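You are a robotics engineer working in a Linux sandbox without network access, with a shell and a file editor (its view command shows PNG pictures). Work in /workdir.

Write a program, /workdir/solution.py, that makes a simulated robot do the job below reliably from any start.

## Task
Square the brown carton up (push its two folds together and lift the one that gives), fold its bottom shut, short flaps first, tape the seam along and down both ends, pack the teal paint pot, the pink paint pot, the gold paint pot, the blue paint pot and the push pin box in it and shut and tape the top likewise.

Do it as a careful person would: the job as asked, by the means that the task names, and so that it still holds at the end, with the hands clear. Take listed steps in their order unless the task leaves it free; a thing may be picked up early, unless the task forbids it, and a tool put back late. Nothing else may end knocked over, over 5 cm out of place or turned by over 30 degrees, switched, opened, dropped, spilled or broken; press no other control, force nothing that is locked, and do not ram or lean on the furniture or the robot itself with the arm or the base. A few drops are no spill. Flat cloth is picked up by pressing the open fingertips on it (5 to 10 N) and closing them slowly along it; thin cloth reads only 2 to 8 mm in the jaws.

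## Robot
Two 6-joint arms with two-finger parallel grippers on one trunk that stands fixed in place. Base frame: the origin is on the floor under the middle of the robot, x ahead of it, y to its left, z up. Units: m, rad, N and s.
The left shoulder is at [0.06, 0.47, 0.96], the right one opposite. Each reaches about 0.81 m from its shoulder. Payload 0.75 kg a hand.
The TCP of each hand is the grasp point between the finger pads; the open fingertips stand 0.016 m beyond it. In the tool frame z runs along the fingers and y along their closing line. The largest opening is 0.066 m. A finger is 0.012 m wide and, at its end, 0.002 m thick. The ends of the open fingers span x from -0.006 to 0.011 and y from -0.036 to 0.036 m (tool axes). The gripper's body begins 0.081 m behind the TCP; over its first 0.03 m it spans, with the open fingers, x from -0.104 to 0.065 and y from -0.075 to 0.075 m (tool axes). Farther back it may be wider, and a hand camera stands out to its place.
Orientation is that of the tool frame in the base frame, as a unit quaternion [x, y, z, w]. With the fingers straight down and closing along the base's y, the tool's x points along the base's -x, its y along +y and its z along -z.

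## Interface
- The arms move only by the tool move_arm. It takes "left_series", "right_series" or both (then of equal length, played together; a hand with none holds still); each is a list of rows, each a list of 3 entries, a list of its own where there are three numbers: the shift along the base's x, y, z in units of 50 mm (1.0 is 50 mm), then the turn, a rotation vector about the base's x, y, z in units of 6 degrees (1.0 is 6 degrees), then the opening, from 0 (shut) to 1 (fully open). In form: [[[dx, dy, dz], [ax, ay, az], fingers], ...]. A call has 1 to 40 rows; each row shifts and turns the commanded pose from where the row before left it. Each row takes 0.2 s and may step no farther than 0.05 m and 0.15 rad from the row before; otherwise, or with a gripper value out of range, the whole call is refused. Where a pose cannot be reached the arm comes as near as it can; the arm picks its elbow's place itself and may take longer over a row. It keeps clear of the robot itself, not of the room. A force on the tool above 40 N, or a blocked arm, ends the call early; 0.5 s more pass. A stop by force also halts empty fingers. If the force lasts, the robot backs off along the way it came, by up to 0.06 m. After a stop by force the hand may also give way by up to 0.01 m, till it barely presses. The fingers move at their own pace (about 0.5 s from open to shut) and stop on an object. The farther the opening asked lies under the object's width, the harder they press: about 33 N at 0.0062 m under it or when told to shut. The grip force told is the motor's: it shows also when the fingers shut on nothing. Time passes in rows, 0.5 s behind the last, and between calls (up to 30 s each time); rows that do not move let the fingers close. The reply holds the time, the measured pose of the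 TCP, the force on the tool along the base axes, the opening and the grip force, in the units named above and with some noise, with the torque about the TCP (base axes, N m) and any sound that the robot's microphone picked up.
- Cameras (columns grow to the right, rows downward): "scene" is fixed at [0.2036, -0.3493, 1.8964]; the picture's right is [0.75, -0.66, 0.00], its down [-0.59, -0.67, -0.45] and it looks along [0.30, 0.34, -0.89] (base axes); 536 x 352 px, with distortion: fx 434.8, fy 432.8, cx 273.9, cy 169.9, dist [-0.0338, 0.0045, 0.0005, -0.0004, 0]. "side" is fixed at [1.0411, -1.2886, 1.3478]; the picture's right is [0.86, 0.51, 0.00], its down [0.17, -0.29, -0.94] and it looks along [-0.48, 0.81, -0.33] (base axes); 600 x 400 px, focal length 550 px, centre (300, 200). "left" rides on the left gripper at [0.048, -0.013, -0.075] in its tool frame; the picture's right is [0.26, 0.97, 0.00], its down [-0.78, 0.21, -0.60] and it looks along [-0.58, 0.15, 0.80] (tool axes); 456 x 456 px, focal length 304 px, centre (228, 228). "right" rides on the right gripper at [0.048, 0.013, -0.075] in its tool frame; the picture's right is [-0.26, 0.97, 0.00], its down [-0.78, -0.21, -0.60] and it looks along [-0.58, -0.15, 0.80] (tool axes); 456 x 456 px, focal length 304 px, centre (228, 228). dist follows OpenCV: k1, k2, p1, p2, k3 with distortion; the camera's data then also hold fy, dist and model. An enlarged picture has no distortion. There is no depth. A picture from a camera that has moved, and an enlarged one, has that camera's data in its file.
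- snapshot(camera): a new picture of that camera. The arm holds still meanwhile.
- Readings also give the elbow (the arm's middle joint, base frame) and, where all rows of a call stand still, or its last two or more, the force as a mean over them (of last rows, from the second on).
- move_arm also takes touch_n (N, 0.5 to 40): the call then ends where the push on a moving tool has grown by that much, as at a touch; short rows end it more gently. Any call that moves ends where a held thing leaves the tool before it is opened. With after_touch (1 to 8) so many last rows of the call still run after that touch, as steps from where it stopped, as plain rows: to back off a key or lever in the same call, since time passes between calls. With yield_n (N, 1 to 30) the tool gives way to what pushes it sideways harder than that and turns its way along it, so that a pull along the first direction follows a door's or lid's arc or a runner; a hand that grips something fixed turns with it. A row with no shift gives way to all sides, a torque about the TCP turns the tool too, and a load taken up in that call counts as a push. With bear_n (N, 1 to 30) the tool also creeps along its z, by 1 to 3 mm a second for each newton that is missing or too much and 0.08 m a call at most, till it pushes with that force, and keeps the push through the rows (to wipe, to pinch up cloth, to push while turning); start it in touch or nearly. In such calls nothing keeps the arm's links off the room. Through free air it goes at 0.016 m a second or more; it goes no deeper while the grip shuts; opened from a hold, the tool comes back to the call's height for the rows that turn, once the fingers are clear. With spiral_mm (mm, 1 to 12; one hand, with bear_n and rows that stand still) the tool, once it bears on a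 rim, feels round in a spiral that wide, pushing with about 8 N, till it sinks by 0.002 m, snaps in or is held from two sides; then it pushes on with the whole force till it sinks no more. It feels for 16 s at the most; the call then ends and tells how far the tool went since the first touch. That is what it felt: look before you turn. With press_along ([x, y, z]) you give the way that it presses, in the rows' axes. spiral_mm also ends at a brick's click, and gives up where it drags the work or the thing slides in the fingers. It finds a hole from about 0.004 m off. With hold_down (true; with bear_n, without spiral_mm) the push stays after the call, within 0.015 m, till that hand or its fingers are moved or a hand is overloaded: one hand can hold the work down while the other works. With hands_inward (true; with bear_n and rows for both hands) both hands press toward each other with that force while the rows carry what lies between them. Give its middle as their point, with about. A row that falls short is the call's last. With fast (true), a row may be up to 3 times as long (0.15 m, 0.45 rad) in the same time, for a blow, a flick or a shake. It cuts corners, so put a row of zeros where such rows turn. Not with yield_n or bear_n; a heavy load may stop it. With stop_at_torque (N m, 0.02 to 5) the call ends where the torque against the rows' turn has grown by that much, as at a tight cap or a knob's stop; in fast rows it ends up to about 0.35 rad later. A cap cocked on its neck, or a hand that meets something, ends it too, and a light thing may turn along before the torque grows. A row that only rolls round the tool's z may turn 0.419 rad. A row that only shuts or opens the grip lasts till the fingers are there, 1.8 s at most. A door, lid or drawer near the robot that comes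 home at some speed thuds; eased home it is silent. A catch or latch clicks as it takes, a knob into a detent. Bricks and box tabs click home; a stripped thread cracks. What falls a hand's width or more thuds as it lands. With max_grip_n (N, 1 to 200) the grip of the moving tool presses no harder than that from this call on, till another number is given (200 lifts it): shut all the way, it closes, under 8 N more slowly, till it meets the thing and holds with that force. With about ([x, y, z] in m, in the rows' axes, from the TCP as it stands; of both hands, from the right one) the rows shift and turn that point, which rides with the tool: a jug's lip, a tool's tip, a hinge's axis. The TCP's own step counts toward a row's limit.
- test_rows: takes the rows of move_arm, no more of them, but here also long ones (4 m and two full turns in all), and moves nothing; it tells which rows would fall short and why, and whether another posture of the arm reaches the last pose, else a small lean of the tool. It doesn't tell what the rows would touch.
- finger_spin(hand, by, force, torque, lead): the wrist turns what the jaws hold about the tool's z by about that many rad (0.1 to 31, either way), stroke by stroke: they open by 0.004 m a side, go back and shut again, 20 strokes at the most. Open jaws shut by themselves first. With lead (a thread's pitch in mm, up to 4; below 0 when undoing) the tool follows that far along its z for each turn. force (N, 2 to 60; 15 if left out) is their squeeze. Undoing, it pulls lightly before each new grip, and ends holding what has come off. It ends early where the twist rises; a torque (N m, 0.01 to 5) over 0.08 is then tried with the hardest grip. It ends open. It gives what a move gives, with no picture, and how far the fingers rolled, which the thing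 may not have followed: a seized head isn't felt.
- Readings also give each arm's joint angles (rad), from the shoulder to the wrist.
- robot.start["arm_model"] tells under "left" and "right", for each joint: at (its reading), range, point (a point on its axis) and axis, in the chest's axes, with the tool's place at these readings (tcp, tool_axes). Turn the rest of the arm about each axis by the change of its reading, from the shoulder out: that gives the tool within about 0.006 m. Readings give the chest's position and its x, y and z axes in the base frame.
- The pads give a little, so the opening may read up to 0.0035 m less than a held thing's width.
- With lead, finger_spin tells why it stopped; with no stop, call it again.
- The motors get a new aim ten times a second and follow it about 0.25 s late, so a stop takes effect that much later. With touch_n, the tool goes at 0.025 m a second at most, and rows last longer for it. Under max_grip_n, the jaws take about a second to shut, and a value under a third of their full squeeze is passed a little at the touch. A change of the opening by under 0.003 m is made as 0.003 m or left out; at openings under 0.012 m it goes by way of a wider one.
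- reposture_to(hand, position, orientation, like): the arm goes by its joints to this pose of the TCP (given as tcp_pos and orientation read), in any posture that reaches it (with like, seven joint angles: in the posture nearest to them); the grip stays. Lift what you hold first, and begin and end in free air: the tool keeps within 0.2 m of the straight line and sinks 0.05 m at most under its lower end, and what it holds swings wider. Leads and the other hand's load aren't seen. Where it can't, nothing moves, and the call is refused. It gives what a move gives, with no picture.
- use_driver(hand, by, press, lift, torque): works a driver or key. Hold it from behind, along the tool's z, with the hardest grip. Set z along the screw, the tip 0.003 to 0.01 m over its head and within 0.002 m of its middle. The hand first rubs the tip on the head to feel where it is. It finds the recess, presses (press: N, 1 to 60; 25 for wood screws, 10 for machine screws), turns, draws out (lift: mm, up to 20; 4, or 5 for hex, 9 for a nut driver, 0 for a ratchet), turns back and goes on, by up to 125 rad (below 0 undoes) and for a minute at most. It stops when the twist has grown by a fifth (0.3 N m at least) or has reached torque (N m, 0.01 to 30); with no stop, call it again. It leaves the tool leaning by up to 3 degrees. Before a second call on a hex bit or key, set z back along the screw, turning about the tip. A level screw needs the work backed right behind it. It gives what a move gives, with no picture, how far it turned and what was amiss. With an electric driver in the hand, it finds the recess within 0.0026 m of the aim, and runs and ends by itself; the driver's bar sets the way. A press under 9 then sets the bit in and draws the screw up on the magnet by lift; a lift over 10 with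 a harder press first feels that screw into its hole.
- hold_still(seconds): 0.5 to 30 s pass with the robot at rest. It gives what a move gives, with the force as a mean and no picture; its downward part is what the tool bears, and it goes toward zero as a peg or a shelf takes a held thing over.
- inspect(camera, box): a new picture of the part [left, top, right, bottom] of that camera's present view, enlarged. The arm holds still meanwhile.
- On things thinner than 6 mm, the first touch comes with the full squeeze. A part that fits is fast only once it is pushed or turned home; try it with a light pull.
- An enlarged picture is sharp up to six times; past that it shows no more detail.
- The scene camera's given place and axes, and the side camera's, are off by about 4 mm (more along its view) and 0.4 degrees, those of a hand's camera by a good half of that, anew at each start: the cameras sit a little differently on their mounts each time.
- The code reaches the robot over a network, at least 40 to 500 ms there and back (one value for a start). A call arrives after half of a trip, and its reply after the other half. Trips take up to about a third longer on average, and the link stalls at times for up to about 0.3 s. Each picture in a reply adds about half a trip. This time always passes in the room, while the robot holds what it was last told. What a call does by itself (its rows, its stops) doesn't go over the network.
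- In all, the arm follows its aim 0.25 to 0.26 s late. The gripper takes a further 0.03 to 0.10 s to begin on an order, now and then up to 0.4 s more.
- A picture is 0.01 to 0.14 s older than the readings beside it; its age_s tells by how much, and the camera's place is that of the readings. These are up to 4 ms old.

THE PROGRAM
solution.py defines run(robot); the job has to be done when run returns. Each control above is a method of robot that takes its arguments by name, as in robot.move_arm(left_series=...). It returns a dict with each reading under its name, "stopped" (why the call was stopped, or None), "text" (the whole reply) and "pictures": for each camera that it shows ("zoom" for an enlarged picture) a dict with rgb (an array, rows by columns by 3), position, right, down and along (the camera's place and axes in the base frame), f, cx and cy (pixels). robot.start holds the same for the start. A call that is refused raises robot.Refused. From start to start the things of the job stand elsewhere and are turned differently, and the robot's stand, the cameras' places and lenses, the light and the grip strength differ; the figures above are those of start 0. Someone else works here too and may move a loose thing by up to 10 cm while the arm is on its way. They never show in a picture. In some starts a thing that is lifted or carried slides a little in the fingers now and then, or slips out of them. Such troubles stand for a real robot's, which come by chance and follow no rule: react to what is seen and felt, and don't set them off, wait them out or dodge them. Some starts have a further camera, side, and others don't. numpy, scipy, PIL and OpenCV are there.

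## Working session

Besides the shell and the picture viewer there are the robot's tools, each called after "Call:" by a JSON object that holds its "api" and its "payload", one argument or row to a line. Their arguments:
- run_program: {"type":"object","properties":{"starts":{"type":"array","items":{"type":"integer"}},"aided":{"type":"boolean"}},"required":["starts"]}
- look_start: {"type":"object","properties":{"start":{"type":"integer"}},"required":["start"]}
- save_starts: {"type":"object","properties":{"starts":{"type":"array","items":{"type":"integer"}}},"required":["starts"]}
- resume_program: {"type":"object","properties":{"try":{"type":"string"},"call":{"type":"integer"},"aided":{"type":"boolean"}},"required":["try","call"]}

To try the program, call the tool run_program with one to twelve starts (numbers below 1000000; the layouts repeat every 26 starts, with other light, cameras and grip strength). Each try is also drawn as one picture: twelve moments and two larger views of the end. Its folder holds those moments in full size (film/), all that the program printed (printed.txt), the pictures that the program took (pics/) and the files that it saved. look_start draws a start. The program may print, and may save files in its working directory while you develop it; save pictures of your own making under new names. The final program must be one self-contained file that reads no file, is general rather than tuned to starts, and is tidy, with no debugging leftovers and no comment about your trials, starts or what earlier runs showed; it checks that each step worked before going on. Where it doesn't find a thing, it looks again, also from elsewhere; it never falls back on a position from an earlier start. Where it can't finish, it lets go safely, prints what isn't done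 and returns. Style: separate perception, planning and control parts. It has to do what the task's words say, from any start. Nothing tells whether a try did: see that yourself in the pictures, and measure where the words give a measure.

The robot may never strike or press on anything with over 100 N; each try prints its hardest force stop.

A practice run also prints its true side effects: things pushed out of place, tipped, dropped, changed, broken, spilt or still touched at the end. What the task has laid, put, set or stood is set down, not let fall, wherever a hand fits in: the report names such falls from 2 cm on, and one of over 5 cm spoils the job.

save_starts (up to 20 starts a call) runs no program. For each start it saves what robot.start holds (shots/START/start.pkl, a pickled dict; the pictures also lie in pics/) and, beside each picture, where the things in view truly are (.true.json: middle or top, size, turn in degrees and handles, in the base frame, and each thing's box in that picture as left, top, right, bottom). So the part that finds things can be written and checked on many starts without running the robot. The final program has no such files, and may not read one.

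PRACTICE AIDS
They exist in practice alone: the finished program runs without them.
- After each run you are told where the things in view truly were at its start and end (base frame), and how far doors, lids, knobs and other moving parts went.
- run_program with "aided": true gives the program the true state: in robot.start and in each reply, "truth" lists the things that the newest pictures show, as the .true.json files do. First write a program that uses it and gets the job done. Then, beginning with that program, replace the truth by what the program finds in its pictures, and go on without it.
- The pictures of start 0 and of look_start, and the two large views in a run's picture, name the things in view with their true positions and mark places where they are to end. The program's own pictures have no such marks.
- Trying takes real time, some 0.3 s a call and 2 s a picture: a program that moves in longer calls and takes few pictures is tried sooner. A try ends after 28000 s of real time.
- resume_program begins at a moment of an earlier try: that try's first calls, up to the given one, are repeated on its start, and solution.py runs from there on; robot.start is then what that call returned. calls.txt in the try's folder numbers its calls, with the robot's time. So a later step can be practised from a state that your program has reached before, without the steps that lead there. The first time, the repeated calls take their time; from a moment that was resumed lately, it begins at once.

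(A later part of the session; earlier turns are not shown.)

View /workdir/view/m.png

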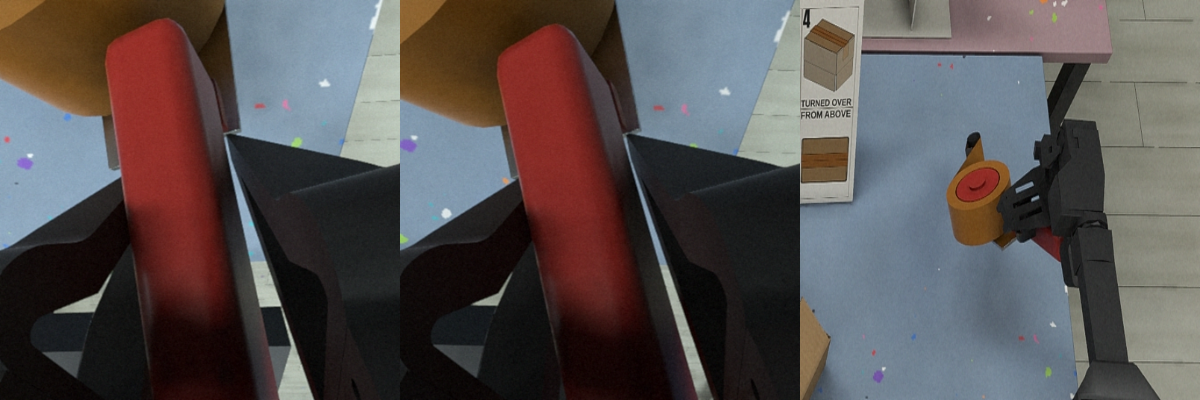

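```bash
cd /workdir; wc -l src/*.py; cat src/a_geometry.py src/b_things.py
```

```text
   268 src/a_geometry.py
   155 src/b_things.py
   187 src/c_vision.py
   109 src/d_finding.py
   219 src/e_planning.py
   331 src/f_steps.py
   238 src/g_control.py
   187 src/h_worker.py
   116 src/i_items.py
   486 src/j_job.py
  2296 total
import contextlib
import copy
import itertools
import math
from math import radians as rad

import cv2
import numpy as np
from scipy.spatial.transform import Rotation

# ======================================================================================
# Geometry
# ======================================================================================

EX, EY, UP = np.eye(3)
HANDS = ("left", "right")


class Trouble(Exception):
    """A step did not work, or cannot be done."""


class NoWay(Trouble):
    """No way was found for a hand."""


def vec(*numbers):
    return np.array(numbers, float)


def degrees(*span):
    return np.radians(np.arange(*span))


def unit(v):
    return np.asarray(v, float) / np.linalg.norm(v)


def level(v):
    """The horizontal part of a vector."""
    return vec(v[0], v[1], 0.0)


def heading(azimuth):
    return vec(math.cos(azimuth), math.sin(azimuth), 0)


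def wrap(angle):
    return (angle + np.pi) % (2 * np.pi) - np.pi


def turn(rotvec):
    """Rotation matrix of a rotation vector."""
    return cv2.Rodrigues(np.asarray(rotvec, float))[0]


def rotvec_of(matrix):
    return Rotation.from_matrix(matrix).as_rotvec()


def turn_about(axis, angles):
    """Rotation matrices about the x, y or z axis (0, 1, 2) for an array of angles."""
    angles = np.asarray(angles, float)
    i, j = (axis + 1) % 3, (axis + 2) % 3
    out = np.zeros(angles.shape + (3, 3))
    out[..., axis, axis] = 1
    out[..., i, i] = out[..., j, j] = np.cos(angles)
    out[..., j, i] = np.sin(angles)
    out[..., i, j] = -np.sin(angles)
    return out


def tool_axes(fingers, closing):
    """Tool orientation with the fingers along one way, closing as nearly as can be along another."""
    z = unit(fingers)
    y = unit(closing - z * (closing @ z))
    return np.column_stack([np.cross(y, z), y, z])


class Pose:
    """A position p and an orientation R. `a @ b` chains poses, `a(points)` maps points."""

    def __init__(self, p=(0, 0, 0), R=np.eye(3)):
        self.p, self.R = np.array(p, float), np.array(R, float)

    @staticmethod
    def on_level(x, y, z, yaw):
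        return Pose((x, y, z), turn_about(2, yaw))

    @property
    def yaw(self):
        return math.atan2(self.R[1, 0], self.R[0, 0])

    def __matmul__(self, other):
        return Pose(self(other.p), self.R @ other.R)

    def __call__(self, points):
        return np.asarray(points, float) @ self.R.T + self.p

    def inverse(self):
        return Pose(-self.R.T @ self.p, self.R.T)

    def shifted(self, by):
        return Pose(self.p + by, self.R)

    def turned(self, rotvec, about=None):
        about = self.p if about is None else about
        R = turn(rotvec)
        return Pose(about + R @ (self.p - about), R @ self.R)

    def gap_to(self, other):
        """The shift and the rotation vector that lead from this pose to the other, as six numbers."""
        return np.r_[other.p - self.p, rotvec_of(other.R @ self.R.T)]

    def moved(self, gap):
        return Pose(self.p + gap[:3], turn(gap[3:]) @ self.R)


class Box:
    """A cuboid, or the drum round its z axis: the pose of its middle, its half sizes and its colour's name."""

    def __init__(self, name, pose, half, colour=None, drum=False):
        self.name, self.pose, self.half, self.colour, self.drum = name, pose, np.array(half, float), colour, drum

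    @staticmethod
    def between(name, frame, low, high, colour=None, drum=False):
        low, high = np.array(low, float), np.array(high, float)
        return Box(name, Pose(frame((low + high) / 2), frame.R), np.abs(high - low) / 2, colour, drum)


class Boxes:
    """Many cuboids, for distances and lines of sight."""

    def __init__(self, boxes):
        self.list = list(boxes)
        self.p = np.array([b.pose.p for b in self.list]).reshape(-1, 3)
        self.R = np.array([b.pose.R for b in self.list]).reshape(-1, 3, 3)
        self.half = np.array([b.half for b in self.list]).reshape(-1, 3)
        self.drum = np.array([b.drum for b in self.list], bool)

    def local(self, points):
        """The points in each box's own frame: (..., boxes, 3)."""
        flat = points.reshape(-1, 3) @ self.R.transpose(1, 0, 2).reshape(3, -1)
        return flat.reshape(points.shape[:-1] + (-1, 3)) - np.einsum("bi,bij->bj", self.p, self.R)

    def distance(self, points):
        """Signed distance from each point to each box: (..., boxes)."""
        over = np.abs(self.local(points))
        over[..., self.drum, 0] = np.hypot(over[..., self.drum, 0], over[..., self.drum, 1])
        over[..., self.drum, 1] = -1
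        over -= self.half
        outside = np.maximum(over, 0)
        return np.sqrt(np.einsum("...i,...i", outside, outside)) + np.minimum(over.max(-1), 0)

    def pierced(self, eye, points):
        """Where each line from the eye through a point enters each box, as a share of the way (inf: nowhere)."""
        start = self.local(eye)
        way = self.local(points) - start
        way[np.abs(way) < 1e-9] = 1e-9
        a, b = (-self.half - start) / way, (self.half - start) / way
        enter, leave = np.minimum(a, b), np.maximum(a, b)
        from_axis, flat = start[self.drum, :2], way[..., self.drum, :2]
        middle = -(from_axis * flat).sum(-1) / (flat ** 2).sum(-1)
        spare = self.half[self.drum, 0] ** 2 - ((from_axis + middle[..., None] * flat) ** 2).sum(-1)
        chord = np.sqrt(np.maximum(spare, 0) / (flat ** 2).sum(-1))
        enter[..., self.drum, :2], leave[..., self.drum, :2] = (middle - chord)[..., None], (middle + chord)[..., None]
        enter, leave = enter.max(-1), leave.min(-1)
        return np.where((enter < leave) & (leave > 0), enter, np.inf)


# ======================================================================================
# The robot's build
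# ======================================================================================

SHOULDER = {"left": vec(0.06, 0.47, 0.96), "right": vec(0.06, -0.47, 0.96)}
UPPER_ARM, FOREARM, HAND_LENGTH = vec(0.06, 0, 0.30), 0.30, 0.20
JOINT_AXES = (2, 1, 1, 2, 1, 2)
SAFE_LOW, SAFE_HIGH = vec(-2.0, -1.5, 0.42, -3.0, 0.25, -3.02), vec(2.0, 1.17, 2.75, 3.0, 2.15, 3.02)
FULL_OPENING = 0.066
FINGERTIP = 0.015
DECK = Box.between("deck", Pose(), (-0.35, -0.8, 0.75), (0.18, 0.8, 0.833))


def finger_balls(opening):
    """Balls (x, y, z, radius) in the tool frame that fill the two fingers."""
    balls = []
    for depth in (0.003, 0.012, 0.024, 0.038, 0.054, 0.070, 0.086):
        radius = min(max(0.002, 0.001 + 0.21 * depth), 0.015)
        across = min(0.006 + 0.34 * depth, 0.030) - radius
        for side, x in itertools.product((-1, 1), (-across, 0, across)):
            balls.append((x + 0.002, side * (opening / 2 + radius * 0.8), FINGERTIP - depth, radius))
    return np.array(balls)


FINGER_BALLS = len(finger_balls(0))
PALM_BALLS = np.array(
    [(x, y, -0.093, 0.016) for x in (-0.022, 0.016) for y in np.linspace(-0.062, 0.062, 6)]
    + [(0, 0, -0.128, 0.038), (0, 0, -0.165, 0.036), (0, 0, -0.2, 0.04), (0.048, 0, -0.087, 0.02)]
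    + [(-0.088, y, z, 0.026) for y in (-0.007, 0.007) for z in (-0.114, -0.128)] + [(-0.05, 0, -0.14, 0.024)])
FOREARM_BALLS = np.array([(0, 0, 0.05 * (i + 1), r) for i, r in enumerate((0.05, 0.035, 0.035, 0.046, 0.048))])
UPPER_ARM_BALLS = np.array([(0, 0, z, 0.045) for z in (0.08, 0.15, 0.22, 0.29)] + [(0.06, 0, 0.3, 0.065)])
NO_LOAD = np.zeros((0, 4))


def joint_margin(q):
    """How far the joints keep inside their range, and from the stretched arm and the straight wrist."""
    return np.minimum(q - SAFE_LOW, SAFE_HIGH - q).min(-1)


class Linkage:
    """One arm's geometry. `error` holds how far its joints' zeros (6), its shoulder (3) and its camera (6) are off."""

    DOUBT = np.r_[0.012, 0.008, 0.008, 0.04, 0.025, 0.04, [0.004] * 3, [0.0025] * 3, [0.004] * 3]

    def __init__(self, hand, error=np.zeros(15)):
        self.zero, self.shoulder, self.camera_error = error[:6], SHOULDER[hand] + error[6:9], error[9:]

    def chain(self, q):
        """For joint readings (..., 6): the orientation behind each joint, and the elbow, the wrist and the TCP."""
        q = q + self.zero
        frames = list(itertools.accumulate((turn_about(a, q[..., i]) for i, a in enumerate(JOINT_AXES)), np.matmul))
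        elbow = self.shoulder + frames[1] @ UPPER_ARM
        wrist = elbow + frames[2][..., 2] * FOREARM
        return frames, elbow, wrist, wrist + frames[5][..., 2] * HAND_LENGTH

    def pose(self, q):
        frames, _, _, tcp = self.chain(q)
        return Pose(tcp, frames[5])

    def joints(self, poses):
        """Joint readings (n, 6) for poses, elbow up and wrist bent the usual way; NaN where out of reach."""
        R = np.array([pose.R for pose in poses])
        x, y, z = (np.array([pose.p for pose in poses]) - R[..., 2] * HAND_LENGTH - self.shoulder).T
        upper, crank = math.hypot(UPPER_ARM[0], UPPER_ARM[2]), math.atan2(UPPER_ARM[0], UPPER_ARM[2])
        cosine = (x * x + y * y + z * z - upper ** 2 - FOREARM ** 2) / (2 * upper * FOREARM)
        bend = np.arccos(np.where(np.abs(cosine) <= 1, cosine, np.nan))
        waist = np.arctan2(y, x)
        lift = np.arctan2(np.hypot(x, y), z) - np.arctan2(FOREARM * np.sin(bend), upper + FOREARM * cosine)
        M = np.swapaxes(turn_about(2, waist) @ turn_about(1, lift + bend), -1, -2) @ R
        return wrap(np.column_stack([waist, lift - crank, bend + crank, np.arctan2(M[:, 1, 2], M[:, 0, 2]),
                                     np.arccos(np.clip(M[:, 2, 2], -1, 1)), np.arctan2(M[:, 2, 1], -M[:, 2, 0])]) - self.zero)

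    def track(self, poses):
        """Joint readings along a row of poses, or None where the arm cannot follow it in one sweep."""
        q = self.joints(poses)
        return q if joint_margin(q).min() >= 0 and np.abs(np.diff(q, axis=0)).max(initial=0) < 2.5 else None

    def balls(self, q, opening, load=NO_LOAD):
        """Middles (..., n, 3) and radii (n) of balls that fill the fingers, a load, the palm and the arm, in order."""
        frames, elbow, _, tcp = self.chain(q)
        parts = [(np.vstack([finger_balls(opening), load, PALM_BALLS]), frames[5], tcp),
                 (FOREARM_BALLS, frames[2], elbow), (UPPER_ARM_BALLS, frames[1], self.shoulder)]
        middles = [balls[:, :3] @ np.swapaxes(R, -1, -2) + origin[..., None, :] for balls, R, origin in parts]
        return np.concatenate(middles, -2), np.concatenate([balls[:, 3] for balls, _, _ in parts])

    def torques(self, q, force, place=None, joints=6):
        """The torques about the first so many joints of a force that acts at a place, or at the TCP."""
        frames, elbow, wrist, tcp = self.chain(q)
        levers = (tcp if place is None else place) - np.array([self.shoulder, self.shoulder, elbow, wrist, wrist, wrist])
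        axes = np.array([frame[:, axis] for frame, axis in zip(frames, JOINT_AXES)])
        return (axes * np.cross(levers, force)).sum(1) * (np.arange(6) < joints)

    def sag(self, q):
        """How far the soft joints give under the arm's own weight."""
        _, elbow, wrist, tcp = self.chain(q)
        weights = ((7.8, 0.7 * elbow + 0.3 * self.shoulder, 2), (7.2, 0.37 * elbow + 0.63 * wrist, 3),
                   (6.4, 0.55 * wrist + 0.45 * tcp, 5))
        return sum(self.torques(q, -UP * newtons, *where) for newtons, *where in weights) * (0, 0.0029, 0.0029, 0.017, 0.009, 0)


# ======================================================================================
# The things of the job
# ======================================================================================

USUAL_TABLE = 0.74                  # a first guess of the table's height
BOARD = 0.0034                      # thickness of the card
HALF_LENGTH, HALF_WIDTH = 0.105, 0.075
LONG_HINGE, SHORT_HINGE = 0.048, 0.044
FLAP, SLOT = 0.076, 0.003
WALLS = ("front", "right", "back", "left")
LONG_WALLS, SHORT_WALLS = ("front", "back"), ("left", "right")
BOTTOM, TOP = 1, -1

POTS = ("teal paint pot", "pink paint pot", "gold paint pot", "blue paint pot")
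PINS, GUN, LEAFLET, CARTON = "push pin box", "tape gun", "leaflet", "carton"
ITEMS = POTS + (PINS,)
GUN_MIDDLE, ROLLER, ROLLER_RADIUS = 0.029, vec(0.1415, -0.0505, 0), 0.012
LEAN = Pose(R=turn_about(1, 0.49))


def drum(x, y, radius, low, high, colour=None):
    return Box.between(None, Pose(), (x - radius, y - radius, low), (x + radius, y + radius, high), colour, True)


def cuboid(low, high, colour=None, frame=Pose()):
    return Box.between(None, frame, low, high, colour)


SHAPES = {name: [drum(0, 0, 0.0255, 0.027, 0.0395, name.split()[0]), drum(0, 0, 0.024, 0, 0.027)] for name in POTS}
SHAPES[PINS] = [cuboid((-0.025, -0.0375, 0), (0.025, 0.0375, 0.034), "purple")]
SHAPES[GUN] = [cuboid((-0.1515, -0.030, -0.016), (-0.0226, -0.008, 0.016), "red"), cuboid((-0.04, -0.028, -0.025), (-0.023, -0.01, -0.016), "red"),
               drum(0.0373, 0.0102, 0.0525, -0.024, 0.024, "tape"), drum(0.0373, 0.0102, 0.034, 0.0238, 0.0252, "hub"),
               cuboid((0.02, -0.0003, -0.024), (0.102, 0.0003, 0.024), "tape", Pose.on_level(0.0839, 0.0344, 0, rad(-62.5))),
               drum(*ROLLER[:2], ROLLER_RADIUS, -0.024, 0.024, "tape"), cuboid((0.134, -0.05, -0.025), (0.152, -0.037, 0.0255)),
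               cuboid((-0.04, -0.042, -GUN_MIDDLE), (0.14, 0.005, -0.025))]
SHAPES[LEAFLET] = [cuboid((0, -0.21, 0), (0.002, 0.21, 0.1), "print", LEAN),
                   cuboid((0, -0.21, 0.1), (0.002, 0.21, 0.304), None, LEAN),
                   cuboid((0.004, -0.21, 0), (0.06, 0.21, 0.25), None, LEAN), cuboid((0.1, -0.21, 0), (0.193, 0.21, 0.17))]


def fits_in(name, opening):
    """Whether a gripper's opening is that at which it holds a thing."""
    return 0.016 < opening < 0.028 if name == GUN else 0.042 < opening < 0.056


class Thing:
    """A loose thing of one of the known shapes."""

    def __init__(self, name, pose):
        self.name, self.pose = name, pose

    def changed(self, pose):
        return Thing(self.name, pose)

    def slid(self, x, y, angle):
        return self.changed(self.pose.moved(vec(x, y, 0, 0, 0, angle)))

    def slips(self, shift, angle):
        """The ways, as rows of six numbers, in which its pose may be off if it has slid and turned on the table."""
        return np.diag([shift, shift, 0, 0, 0, angle])[[0, 1] if self.name in POTS else [0, 1, 5]]

    def slips_in(self, tool, shift, angle):
        """The like for a thing between the fingers."""
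        shifts = [np.r_[axis * by, 0, 0, 0] for axis, by in zip(tool.R.T, (shift, shift / 2, shift))]
        return np.array(shifts + [np.r_[np.cross(axis, self.pose.p - tool.p), axis] * by for axis, by in zip(tool.R.T, (0.03, angle, 0.03))])

    def boxes(self):
        return [Box(self.name, self.pose @ part.pose, part.half, part.colour, part.drum) for part in SHAPES[self.name]]


class Carton(Thing):
    """Four walls and eight flaps. Its frame lies in its middle, x along the long walls, z from top to bottom.

    `corner` is the angle between the front and the left wall; a flap's angle is 0 in line with its wall
    and a right angle when shut. Flaps are named (wall, end), the end being BOTTOM or TOP.
    """

    def __init__(self, pose, corner, flaps=None):
        super().__init__(CARTON, pose)
        self.corner = corner
        self.flaps = dict(flaps or {(wall, end): 0.0 for wall in WALLS for end in (-1, 1)})

    def changed(self, pose=None, corner=None, flaps=None):
        """Lying, it keeps its front wall on the table when its corner changes."""
        pose, corner = pose or self.pose, self.corner if corner is None else corner
        if abs(pose.R[2, 2]) < 0.5:
            pose = pose @ Pose((heading(corner) - heading(self.corner)) * HALF_WIDTH)
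        return Carton(pose, corner, {**self.flaps, **(flaps or {})})

    @property
    def upper_end(self):
        return BOTTOM if self.pose.R[2, 2] > 0 else TOP

    @property
    def floor(self):
        """A level frame on the inner bottom flaps of the upright carton."""
        return Pose.on_level(*self.pose((0, 0, SHORT_HINGE - BOARD / 2)), self.pose.yaw)

    def holds(self, thing):
        return np.all(np.abs(self.pose.inverse()(thing.pose.p)[:2]) < (HALF_LENGTH - 0.01, HALF_WIDTH - 0.01))

    def wall_frame(self, wall):
        """In the middle of a wall's inner face: x along it, y inward, z toward the bottom."""
        slant = heading(self.corner)
        middle, yaw = {"front": (-slant * HALF_WIDTH, 0), "back": (slant * HALF_WIDTH, np.pi),
                           "right": (EX * HALF_LENGTH, self.corner),
                           "left": (-EX * HALF_LENGTH, self.corner + np.pi)}[wall]
        return self.pose @ Pose.on_level(*middle, yaw)

    def flap_frame(self, wall, end, angle=None):
        """In the middle of a flap's hinge: x along the hinge, y toward its inner face, `end` * z along the flap."""
        angle = self.flaps[wall, end] if angle is None else angle
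        hinge = LONG_HINGE if wall in LONG_WALLS else SHORT_HINGE
        return self.wall_frame(wall) @ Pose((0, -BOARD / 2, end * hinge), turn_about(0, -end * angle))

    def boxes(self):
        out = []
        for wall in WALLS:
            half, hinge = (HALF_LENGTH, LONG_HINGE) if wall in LONG_WALLS else (HALF_WIDTH, SHORT_HINGE)
            out.append(Box.between(wall, self.wall_frame(wall), (-half, -BOARD, -hinge), (half, 0, hinge), "card"))
            for end in (-1, 1):
                out.append(Box.between((wall, end), self.flap_frame(wall, end), (SLOT - half, -BOARD / 2, 0),
                                       (half - SLOT, BOARD / 2, end * FLAP), "card"))
        return out


def sprung_back(angle):
    """The angle that a crease keeps after it was bent so far."""
    return math.copysign(0.65 * max(abs(angle) - rad(11), 0), angle)


def flat_carton(x, y, yaw, table, corner=rad(2)):
    """The carton lying on its front wall, whose middle is at x, y; yaw is the way from its left to its right fold."""
    front = Pose.on_level(x, y, table + BOARD, yaw) @ Pose(R=turn_about(0, np.pi / 2))
    return Carton(front @ Pose(heading(corner) * HALF_WIDTH), corner)


def as_delivered(name, table):
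    """A thing in the state in which it awaits the robot, put at the origin."""
    if name == CARTON:
        return flat_carton(0, 0, rad(-90), table)
    return Thing(name, Pose((0, 0, table + GUN_MIDDLE * (name == GUN))))


def standing_carton(x, y, yaw, table, corner=np.pi / 2):
    """The carton standing bottom up on its open top flaps."""
    return Carton(Pose.on_level(x, y, table + LONG_HINGE + FLAP, yaw), corner)


def upright_carton(x, y, yaw, table):
    """The carton standing on its shut bottom."""
    pose = Pose.on_level(x, y, table + LONG_HINGE + BOARD / 2, yaw) @ Pose(R=turn_about(0, np.pi))
    return Carton(pose, np.pi / 2, {(wall, end): np.pi / 2 * (end == BOTTOM) for wall in WALLS for end in (BOTTOM, TOP)})
```

```bash
cd /workdir; cat src/c_vision.py src/d_finding.py
```

```text
# ======================================================================================
# Perception: pictures, and fitting models to their edges
# ======================================================================================

TABLE_RGB = vec(0.505, 0.563, 0.636)
DARK = 0.13                         # darker pixels tell nothing
COLOURS = {  # hue, how far it may stray, least and most saturation, least brightness
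    "card": (33, 14, 0.24, 0.85, 0.10), "tape": (29, 12, 0.53, 1.0, 0.15), "red": (2, 12, 0.40, 1.0, 0.18),
    "hub": (3, 12, 0.42, 1.0, 0.18), "teal": (183, 16, 0.45, 1.0, 0.25), "pink": (330, 20, 0.33, 1.0, 0.30),
    "gold": (47, 13, 0.50, 1.0, 0.35), "blue": (214, 14, 0.47, 1.0, 0.25), "purple": (275, 38, 0.14, 1.0, 0.12),
    "table": (213, 25, 0.11, 0.42, 0.15), "print": (35, 30, 0.0, 0.9, 0.15), "paper": (0, 200, -1, 0.11, 0.3)}


def likeness(rgb, colour):
    """How much pixels (RGB, 0 to 1) look like a named colour, from 0 to 1."""
    hue, stray, palest, deepest, darkest = COLOURS[colour]
    hsv = cv2.cvtColor(np.float32(rgb).reshape(-1, 1, 3), cv2.COLOR_RGB2HSV).reshape(rgb.shape)
    off = np.abs((hsv[..., 0] - hue + 180) % 360 - 180)
    margins = ((stray - off) / 6, (hsv[..., 1] - palest) / 0.08, (deepest - hsv[..., 1]) / 0.08 + (deepest == 1),
               (hsv[..., 2] - darkest) / 0.05)
    like = np.clip(np.minimum.reduce(margins) + 0.5, 0, 1)
    return np.maximum(like, likeness(rgb, "paper")) if colour == "print" else like


class View:
    """A picture with its camera (x right, y down, z ahead), and the balls of the robot that hide parts of it.

    `wobble` tells how far the camera may be turned from the pose that is given.
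    """

    def __init__(self, picture, pose, hiding=(np.zeros((0, 3)), np.zeros(0)), gain=1.0, wobble=0.0):
        self.rgb = cv2.GaussianBlur(np.float32(picture["rgb"] / 255 * gain), (0, 0), 0.8)
        self.pose, self.hiding, self.wobble = pose, hiding, wobble
        self.focal, self.centre = picture["f"], vec(picture["cx"], picture["cy"]) - 0.5
        self.size = vec(*self.rgb.shape[1::-1])

    def project(self, points, pose=None):
        """Pixel places and depths."""
        local = (pose or self.pose).inverse()(points)
        return self.centre + self.focal * local[..., :2] / np.maximum(local[..., 2:], 1e-4), local[..., 2]

    def rays(self, pixels, pose=None):
        flat = (np.asarray(pixels, float) - self.centre) / self.focal
        return np.concatenate([flat, np.ones_like(flat[..., :1])], -1) @ (pose or self.pose).R.T

    def at_height(self, pixels, z):
        rays = self.rays(pixels)
        return self.pose.p + rays * (z - self.pose.p[2]) / rays[..., 2:]

    def colours_at(self, pixels):
        grid = np.float32(pixels).reshape(-1, pixels.shape[-2], 2)
        return cv2.remap(self.rgb, grid, None, cv2.INTER_LINEAR).reshape(pixels.shape[:-1] + (3,))

    def shows(self, points, pose=None, border=3):
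        """Which points lie in the picture and are not hidden by the robot."""
        pixels, depth = self.project(points, pose)
        seen = (depth > 0.02) & np.all((pixels > border) & (pixels < self.size - 1 - border), -1)
        way, balls = self.rays(pixels) * depth[..., None], self.hiding[0] - self.pose.p
        length = np.linalg.norm(way, axis=-1, keepdims=True)
        along = (way / length) @ balls.T
        aside = (balls ** 2).sum(-1) - along ** 2
        return seen & ~np.any((along > 0) & (along < length) & (aside < self.hiding[1] ** 2), -1)


def prism_edges(corners):
    """The edges of a prism of half height 1 over a polygon: their ends and the normals of the faces beside them."""
    following = np.roll(corners, -1, 0)
    sides = np.c_[following[:, 1] - corners[:, 1], corners[:, 0] - following[:, 0], np.zeros(len(corners))]
    edges = []
    for a, b, side, before in zip(corners, following, sides, np.roll(sides, 1, 0)):
        edges += [((*a, z), (*b, z), side, UP * z) for z in (-1, 1)] + [((*a, -1), (*a, 1), side, before)]
    return np.array(edges, float).transpose(1, 0, 2)


CUBOID_EDGES = prism_edges(np.array([(1, 1), (-1, 1), (-1, -1), (1, -1)]))
DRUM_EDGES = prism_edges(np.array([(math.cos(a), math.sin(a)) for a in np.arange(32) * np.pi / 16]))


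class Outline:
    """Points on the visible outlines of coloured boxes, each with the way out of its box in the picture."""

    def __init__(self, view, camera, boxes, spacing=9.0):
        found = [self.of_box(view, camera, box, spacing) + (i,) for i, box in enumerate(boxes.list) if box.colour]
        local, along = (np.vstack([f[k] for f in found]) for k in (0, 1))
        index = np.concatenate([np.full(len(f[0]), f[2]) for f in found])
        points = np.einsum("nij,nj->ni", boxes.R[index], local) + boxes.p[index]
        outward = np.cross(along, points - camera.p)
        outward *= np.sign(np.einsum("ni,ni->n", outward, points - boxes.p[index]))[:, None]
        normal = (outward @ camera.R)[:, :2]
        normal /= np.linalg.norm(normal, axis=1, keepdims=True) + 1e-12
        pixels, depth = view.project(points, camera)
        hidden = boxes.pierced(camera.p, points)
        hidden[np.arange(len(index)), index] = np.inf
        keep = view.shows(points, camera) & ((1 - hidden.min(1)) * depth < 0.001)
        beyond = boxes.pierced(camera.p, camera.p + view.rays(pixels + 2.5 * normal, camera) * depth[:, None])
        behind, step = beyond.argmin(1), (beyond.min(1) - 1) * depth
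        colours = np.array([box.colour or "" for box in boxes.list])
        inner = np.isfinite(step) & (colours[behind] == colours[index])
        faces = np.einsum("bij,bj->bi", boxes.R, np.eye(3)[boxes.half.argmin(1)])
        flush = np.abs(np.einsum("ni,ni->n", faces[behind], faces[index])) > 0.9
        keep &= ~(inner & flush & (step < 0.012))
        keep &= view.colours_at(pixels + 3 * normal).max(-1) > DARK
        self.local, self.index, self.normal, self.inner = local[keep], index[keep], normal[keep], inner[keep]
        self.pixels, self.depth, self.colour = pixels[keep], depth[keep], colours[index[keep]]

    @staticmethod
    def of_box(view, camera, box, spacing):
        a, b, one, other = DRUM_EDGES if box.drum else CUBOID_EDGES
        eye = box.pose.inverse()(camera.p) / box.half
        rim = (((eye - a) * one).sum(1) > 0) != (((eye - a) * other).sum(1) > 0)
        a, b = a[rim] * box.half, b[rim] * box.half
        step = max(spacing * np.linalg.norm(box.pose.p - camera.p) / view.focal, 0.003)
        counts = np.maximum(np.round(np.linalg.norm(b - a, axis=1) / step).astype(int), int(box.drum))
        edge = np.repeat(np.arange(len(a)), counts)
        share = (np.arange(len(edge)) - np.repeat(np.cumsum(counts) - counts, counts) + 0.5) / counts[edge]
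        return a[edge] + (b - a)[edge] * share[:, None], (b - a)[edge] @ box.pose.R.T

    def points(self, boxes):
        return np.einsum("nij,nj->ni", boxes.R[self.index], self.local) + boxes.p[self.index]

    def search(self, view, reach):
        """The likeliest edge within `reach` pixels of each point: how far outward it lies, and how clear it is."""
        offsets = np.arange(-math.ceil(reach.max()) - 4, math.ceil(reach.max()) + 5)
        along = self.normal[:, ::-1] * (-1, 1)
        line = self.pixels[:, None] + offsets[:, None] * self.normal[:, None]
        profile = sum(view.colours_at(line + k * along[:, None]) for k in (-2, 0, 2)) / 3
        like = np.zeros(profile.shape[:2])
        for colour in set(self.colour):
            like[self.colour == colour] = likeness(profile[self.colour == colour], colour)
        change = np.linalg.norm(profile[:, 2:] - profile[:, :-2], axis=-1)[:, 2:-2]
        inside, outside = like[:, :-6], like[:, 6:]
        brightness = profile.max(-1)
        fits = np.where(self.inner[:, None], inside * outside, inside * (1 - outside) * (brightness[:, 6:] > DARK))
        clear = fits * np.minimum(change / (0.25 * brightness[:, 3:-3] + 0.02), 1 + change)
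        offsets = offsets[3:-3]
        inside_picture = np.all((line[:, 3:-3] > 3) & (line[:, 3:-3] < view.size - 4), -1)
        peak = (change[:, 1:-1] >= change[:, :-2]) & (change[:, 1:-1] > change[:, 2:]) & inside_picture[:, 1:-1]
        near = np.exp(-(offsets[1:-1] / reach[:, None]) ** 2) * (np.abs(offsets[1:-1]) <= reach[:, None])
        score = peak * clear[:, 1:-1] * near
        rows, best = np.arange(len(score)), score.argmax(1) + 1
        low, top, high = (change[rows, best + k] for k in (-1, 0, 1))
        shift = np.clip(0.5 * (high - low) / (2 * top - low - high + 1e-9), -0.5, 0.5)
        return offsets[best] + shift, np.minimum(clear[rows, best], 1) * (score.max(1) > 0.05)


class Fit:
    """The numbers of a model that make its outline lie on the edges in some views.

    `model(x)` gives the boxes and the pose of each view's camera; `spread` tells how far each number may be off.
    """

    def __init__(self, views, model, guess, spread, rounds=7):
        guess, spread = np.array(guess, float), np.array(spread, float)
        self.x, doubt = guess.copy(), np.diag(spread ** 2)
        for _ in range(rounds):
            slopes, offsets, clear, widths, grain, inner = self.measure(views, model, spread, doubt)
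            self.seen = len(offsets)
            step = np.zeros(len(guess))
            for narrowing in (1.0, 0.6, 0.35, 0.2, 0.12, 0.0):
                scale = np.maximum(widths * narrowing, 0.8 * grain)
                weight = clear * np.where(inner, 0.3, 1) / (1 + ((offsets - slopes @ step) / scale) ** 2) ** 2 / scale ** 2
                self.knowledge = slopes.T @ (slopes * weight[:, None]) / 6
                step = np.linalg.solve(self.knowledge + np.diag(spread ** -2.0),
                                       slopes.T @ (weight * offsets) / 6 + (guess - self.x) / spread ** 2)
            self.x += step
            self.doubt = np.linalg.inv(self.knowledge + np.diag(spread ** -2.0))
            doubt = doubt * 0.3 + self.doubt
        close = (np.abs(offsets - slopes @ step) < 2 * grain) & (clear > 0.15)
        self.matched = int(close.sum())
        self.share = float(close[~inner].sum() / max((~inner).sum(), 1))

    def measure(self, views, model, spread, doubt):
        boxes, cameras = model(self.x)
        nudged = [model(self.x + nudge) for nudge in np.diag(spread * 1e-3)]
        columns = [(np.zeros((0, len(spread))), *np.zeros((4, 0)), np.zeros(0, bool))]
        for k, view in enumerate(views):
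            outline = Outline(view, cameras[k], boxes)
            if not len(outline.index):
                continue
            moved = np.array([view.project(outline.points(b), c[k])[0] - outline.pixels for b, c in nudged])
            slopes = np.einsum("pni,ni->np", moved, outline.normal) / (spread * 1e-3)
            grain = np.clip(0.001 * view.focal / outline.depth, 1, 8)
            widths = np.clip(np.sqrt(np.einsum("np,pq,nq->n", slopes, doubt, slopes)), 1.5 * grain, 35)
            columns.append((slopes, *outline.search(view, 2 * widths + 1), widths, grain, outline.inner))
        return (np.concatenate(column) for column in zip(*columns))


# ======================================================================================
# Perception: finding and measuring things
# ======================================================================================

def level_grid(low, high, z, cell):
    x, y = np.meshgrid(*(np.arange(a, b + cell / 2, cell) for a, b in zip(low, high)), indexing="ij")
    return np.stack([x, y, np.full_like(x, z)], -1)


def white_balance(view):
    """The gains that give the table top its true colour in a camera's pictures, if this one shows enough of it."""
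    points = level_grid((0.3, -0.5), (0.7, 0.5), USUAL_TABLE, 0.01)
    rgb = view.colours_at(view.project(points)[0])
    hue, saturation, brightness = np.moveaxis(cv2.cvtColor(rgb, cv2.COLOR_RGB2HSV), -1, 0)
    bluish = view.shows(points) & (np.abs(hue - 210) < 40) & (saturation > 0.04) & (saturation < 0.55) & (brightness > 0.25)
    return TABLE_RGB / np.median(rgb[bluish], 0) if bluish.sum() > 60 else None


def best_match(view, thing, middle, reach, angles):
    """The thing, slid to within reach (x, y) of a middle and turned by one of the angles, that best matches a picture.

    Also gives how well the poorest of its colours matches, from 0 to 1.
    """
    thing = thing.slid(*(middle - thing.pose.p[:2]), 0)
    boxes = Boxes(thing.boxes())
    z = np.mean([box.pose.p[2] + np.abs(box.pose.R[2]) @ box.half / 2 for box in boxes.list if box.colour])
    size = (np.linalg.norm(boxes.p - thing.pose.p, axis=1) + np.linalg.norm(boxes.half, axis=1)).max()
    cell = max(0.003, size / 45)
    edge = cell * math.ceil(size / cell + 6)
    patch, field = (level_grid(middle - half, middle + half, z, cell) for half in (edge, edge + reach))
    rgb = view.colours_at(view.project(field)[0])
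    likes = {colour: likeness(rgb, colour) for colour in {box.colour for box in boxes.list} - {None}}
    trials = []
    for angle in angles:
        boxes = Boxes(thing.slid(0, 0, angle).boxes())
        hits = boxes.pierced(view.pose.p, patch)
        anything = np.isfinite(hits.min(-1))
        matches = []
        for colour, like in likes.items():
            inside = anything & np.array([box.colour == colour for box in boxes.list])[hits.argmin(-1)]
            rim = (cv2.dilate(np.uint8(inside), np.ones((9, 9), np.uint8)) > 0) & ~anything
            stencil = np.float32(inside / max(inside.sum(), 1) - rim / max(rim.sum(), 1))
            matches.append(cv2.matchTemplate(like, stencil, cv2.TM_CCORR))
        total = sum(matches)
        at = np.unravel_index(total.argmax(), total.shape)
        trials.append((total[at], thing.slid(*(cell * vec(*at) - reach), angle), min(float(match[at]) for match in matches)))
    return max(trials, key=lambda trial: trial[0])[1:]


def locate(view, thing, middle, reach, angles):
    """Like best_match; the search is repeated close by, as a thing's look depends on its place."""
    thing, _ = best_match(view, thing, vec(*middle), vec(*reach), angles)
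    thing, _ = best_match(view, thing, thing.pose.p[:2], vec(0.06, 0.06), vec(*angles) - angles[len(angles) // 2])
    return best_match(view, thing, thing.pose.p[:2], vec(0.02, 0.02), (0, -0.04, 0.04)[:len(angles)])


def measure(views, thing, around, slips, corner=0.0, flaps=None):
    """Fits a thing to pictures. The last three tell how far its pose, its corner and some of its flaps may be off.

    Gives the thing and its Fit. The boxes `around` may hide parts of it.
    """
    flaps = flaps or {}
    plain = [Box(box.name, box.pose, box.half, None, box.drum) for box in around]
    parts = [np.ones(len(slips)), [corner] * (corner > 0), list(flaps.values())] + [[view.wobble] * 3 * (view.wobble > 0) for view in views]

    def varied(x):
        shares, bend, folds, *turns = np.split(x, np.cumsum([len(part) for part in parts])[:-1])
        pose = thing.pose.moved(shares @ slips)
        cameras = [view.pose.turned(by) if len(by) else view.pose for view, by in zip(views, turns)]
        if thing.name != CARTON:
            return thing.changed(pose), cameras
        return thing.changed(pose, thing.corner + bend.sum(), {flap: thing.flaps[flap] + by for flap, by in zip(flaps, folds)}), cameras

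    def model(x):
        moved, cameras = varied(x)
        return Boxes(moved.boxes() + plain), cameras

    spread = np.concatenate(parts)
    fit = Fit(views, model, np.zeros(len(spread)), spread)
    return varied(fit.x)[0], fit


def bare_table(view, spots):
    """Which of some spots have table top all round them."""
    points = spots[:, None] + level_grid((-0.04, -0.04), (0.04, 0.04), 0, 0.01).reshape(-1, 3)
    like = likeness(view.colours_at(view.project(points)[0]), "table")
    return (like * view.shows(points)).mean(1) > 0.75


def calibrate(carton, table, scene, shots):
    """Fits the flat carton, the table's height and the errors of the scene camera and of both arms to pictures.

    Each shot is a hand's view with that hand, its joint readings and the camera's pose in the tool frame.
    """
    front = carton.wall_frame("front")

    def parts(x):
        return flat_carton(*x[:4]), x[3], x[4:10], {"left": Linkage("left", x[10:25]), "right": Linkage("right", x[25:40])}

    def model(x):
        flat, _, scene_error, linkages = parts(x)
        cameras = [linkages[hand].pose(q) @ mount.moved(linkages[hand].camera_error) for _, hand, q, mount in shots]
        return Boxes(flat.boxes()), [scene.pose.moved(scene_error)] + cameras

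    fit = Fit([scene] + [shot[0] for shot in shots], model, np.r_[front.p[:2], front.yaw, table, np.zeros(36)],
              np.r_[0.012, 0.012, 0.03, 0.01, [0.004] * 3, [0.007] * 3, Linkage.DOUBT, Linkage.DOUBT], rounds=11)
    return parts(fit.x), fit
```

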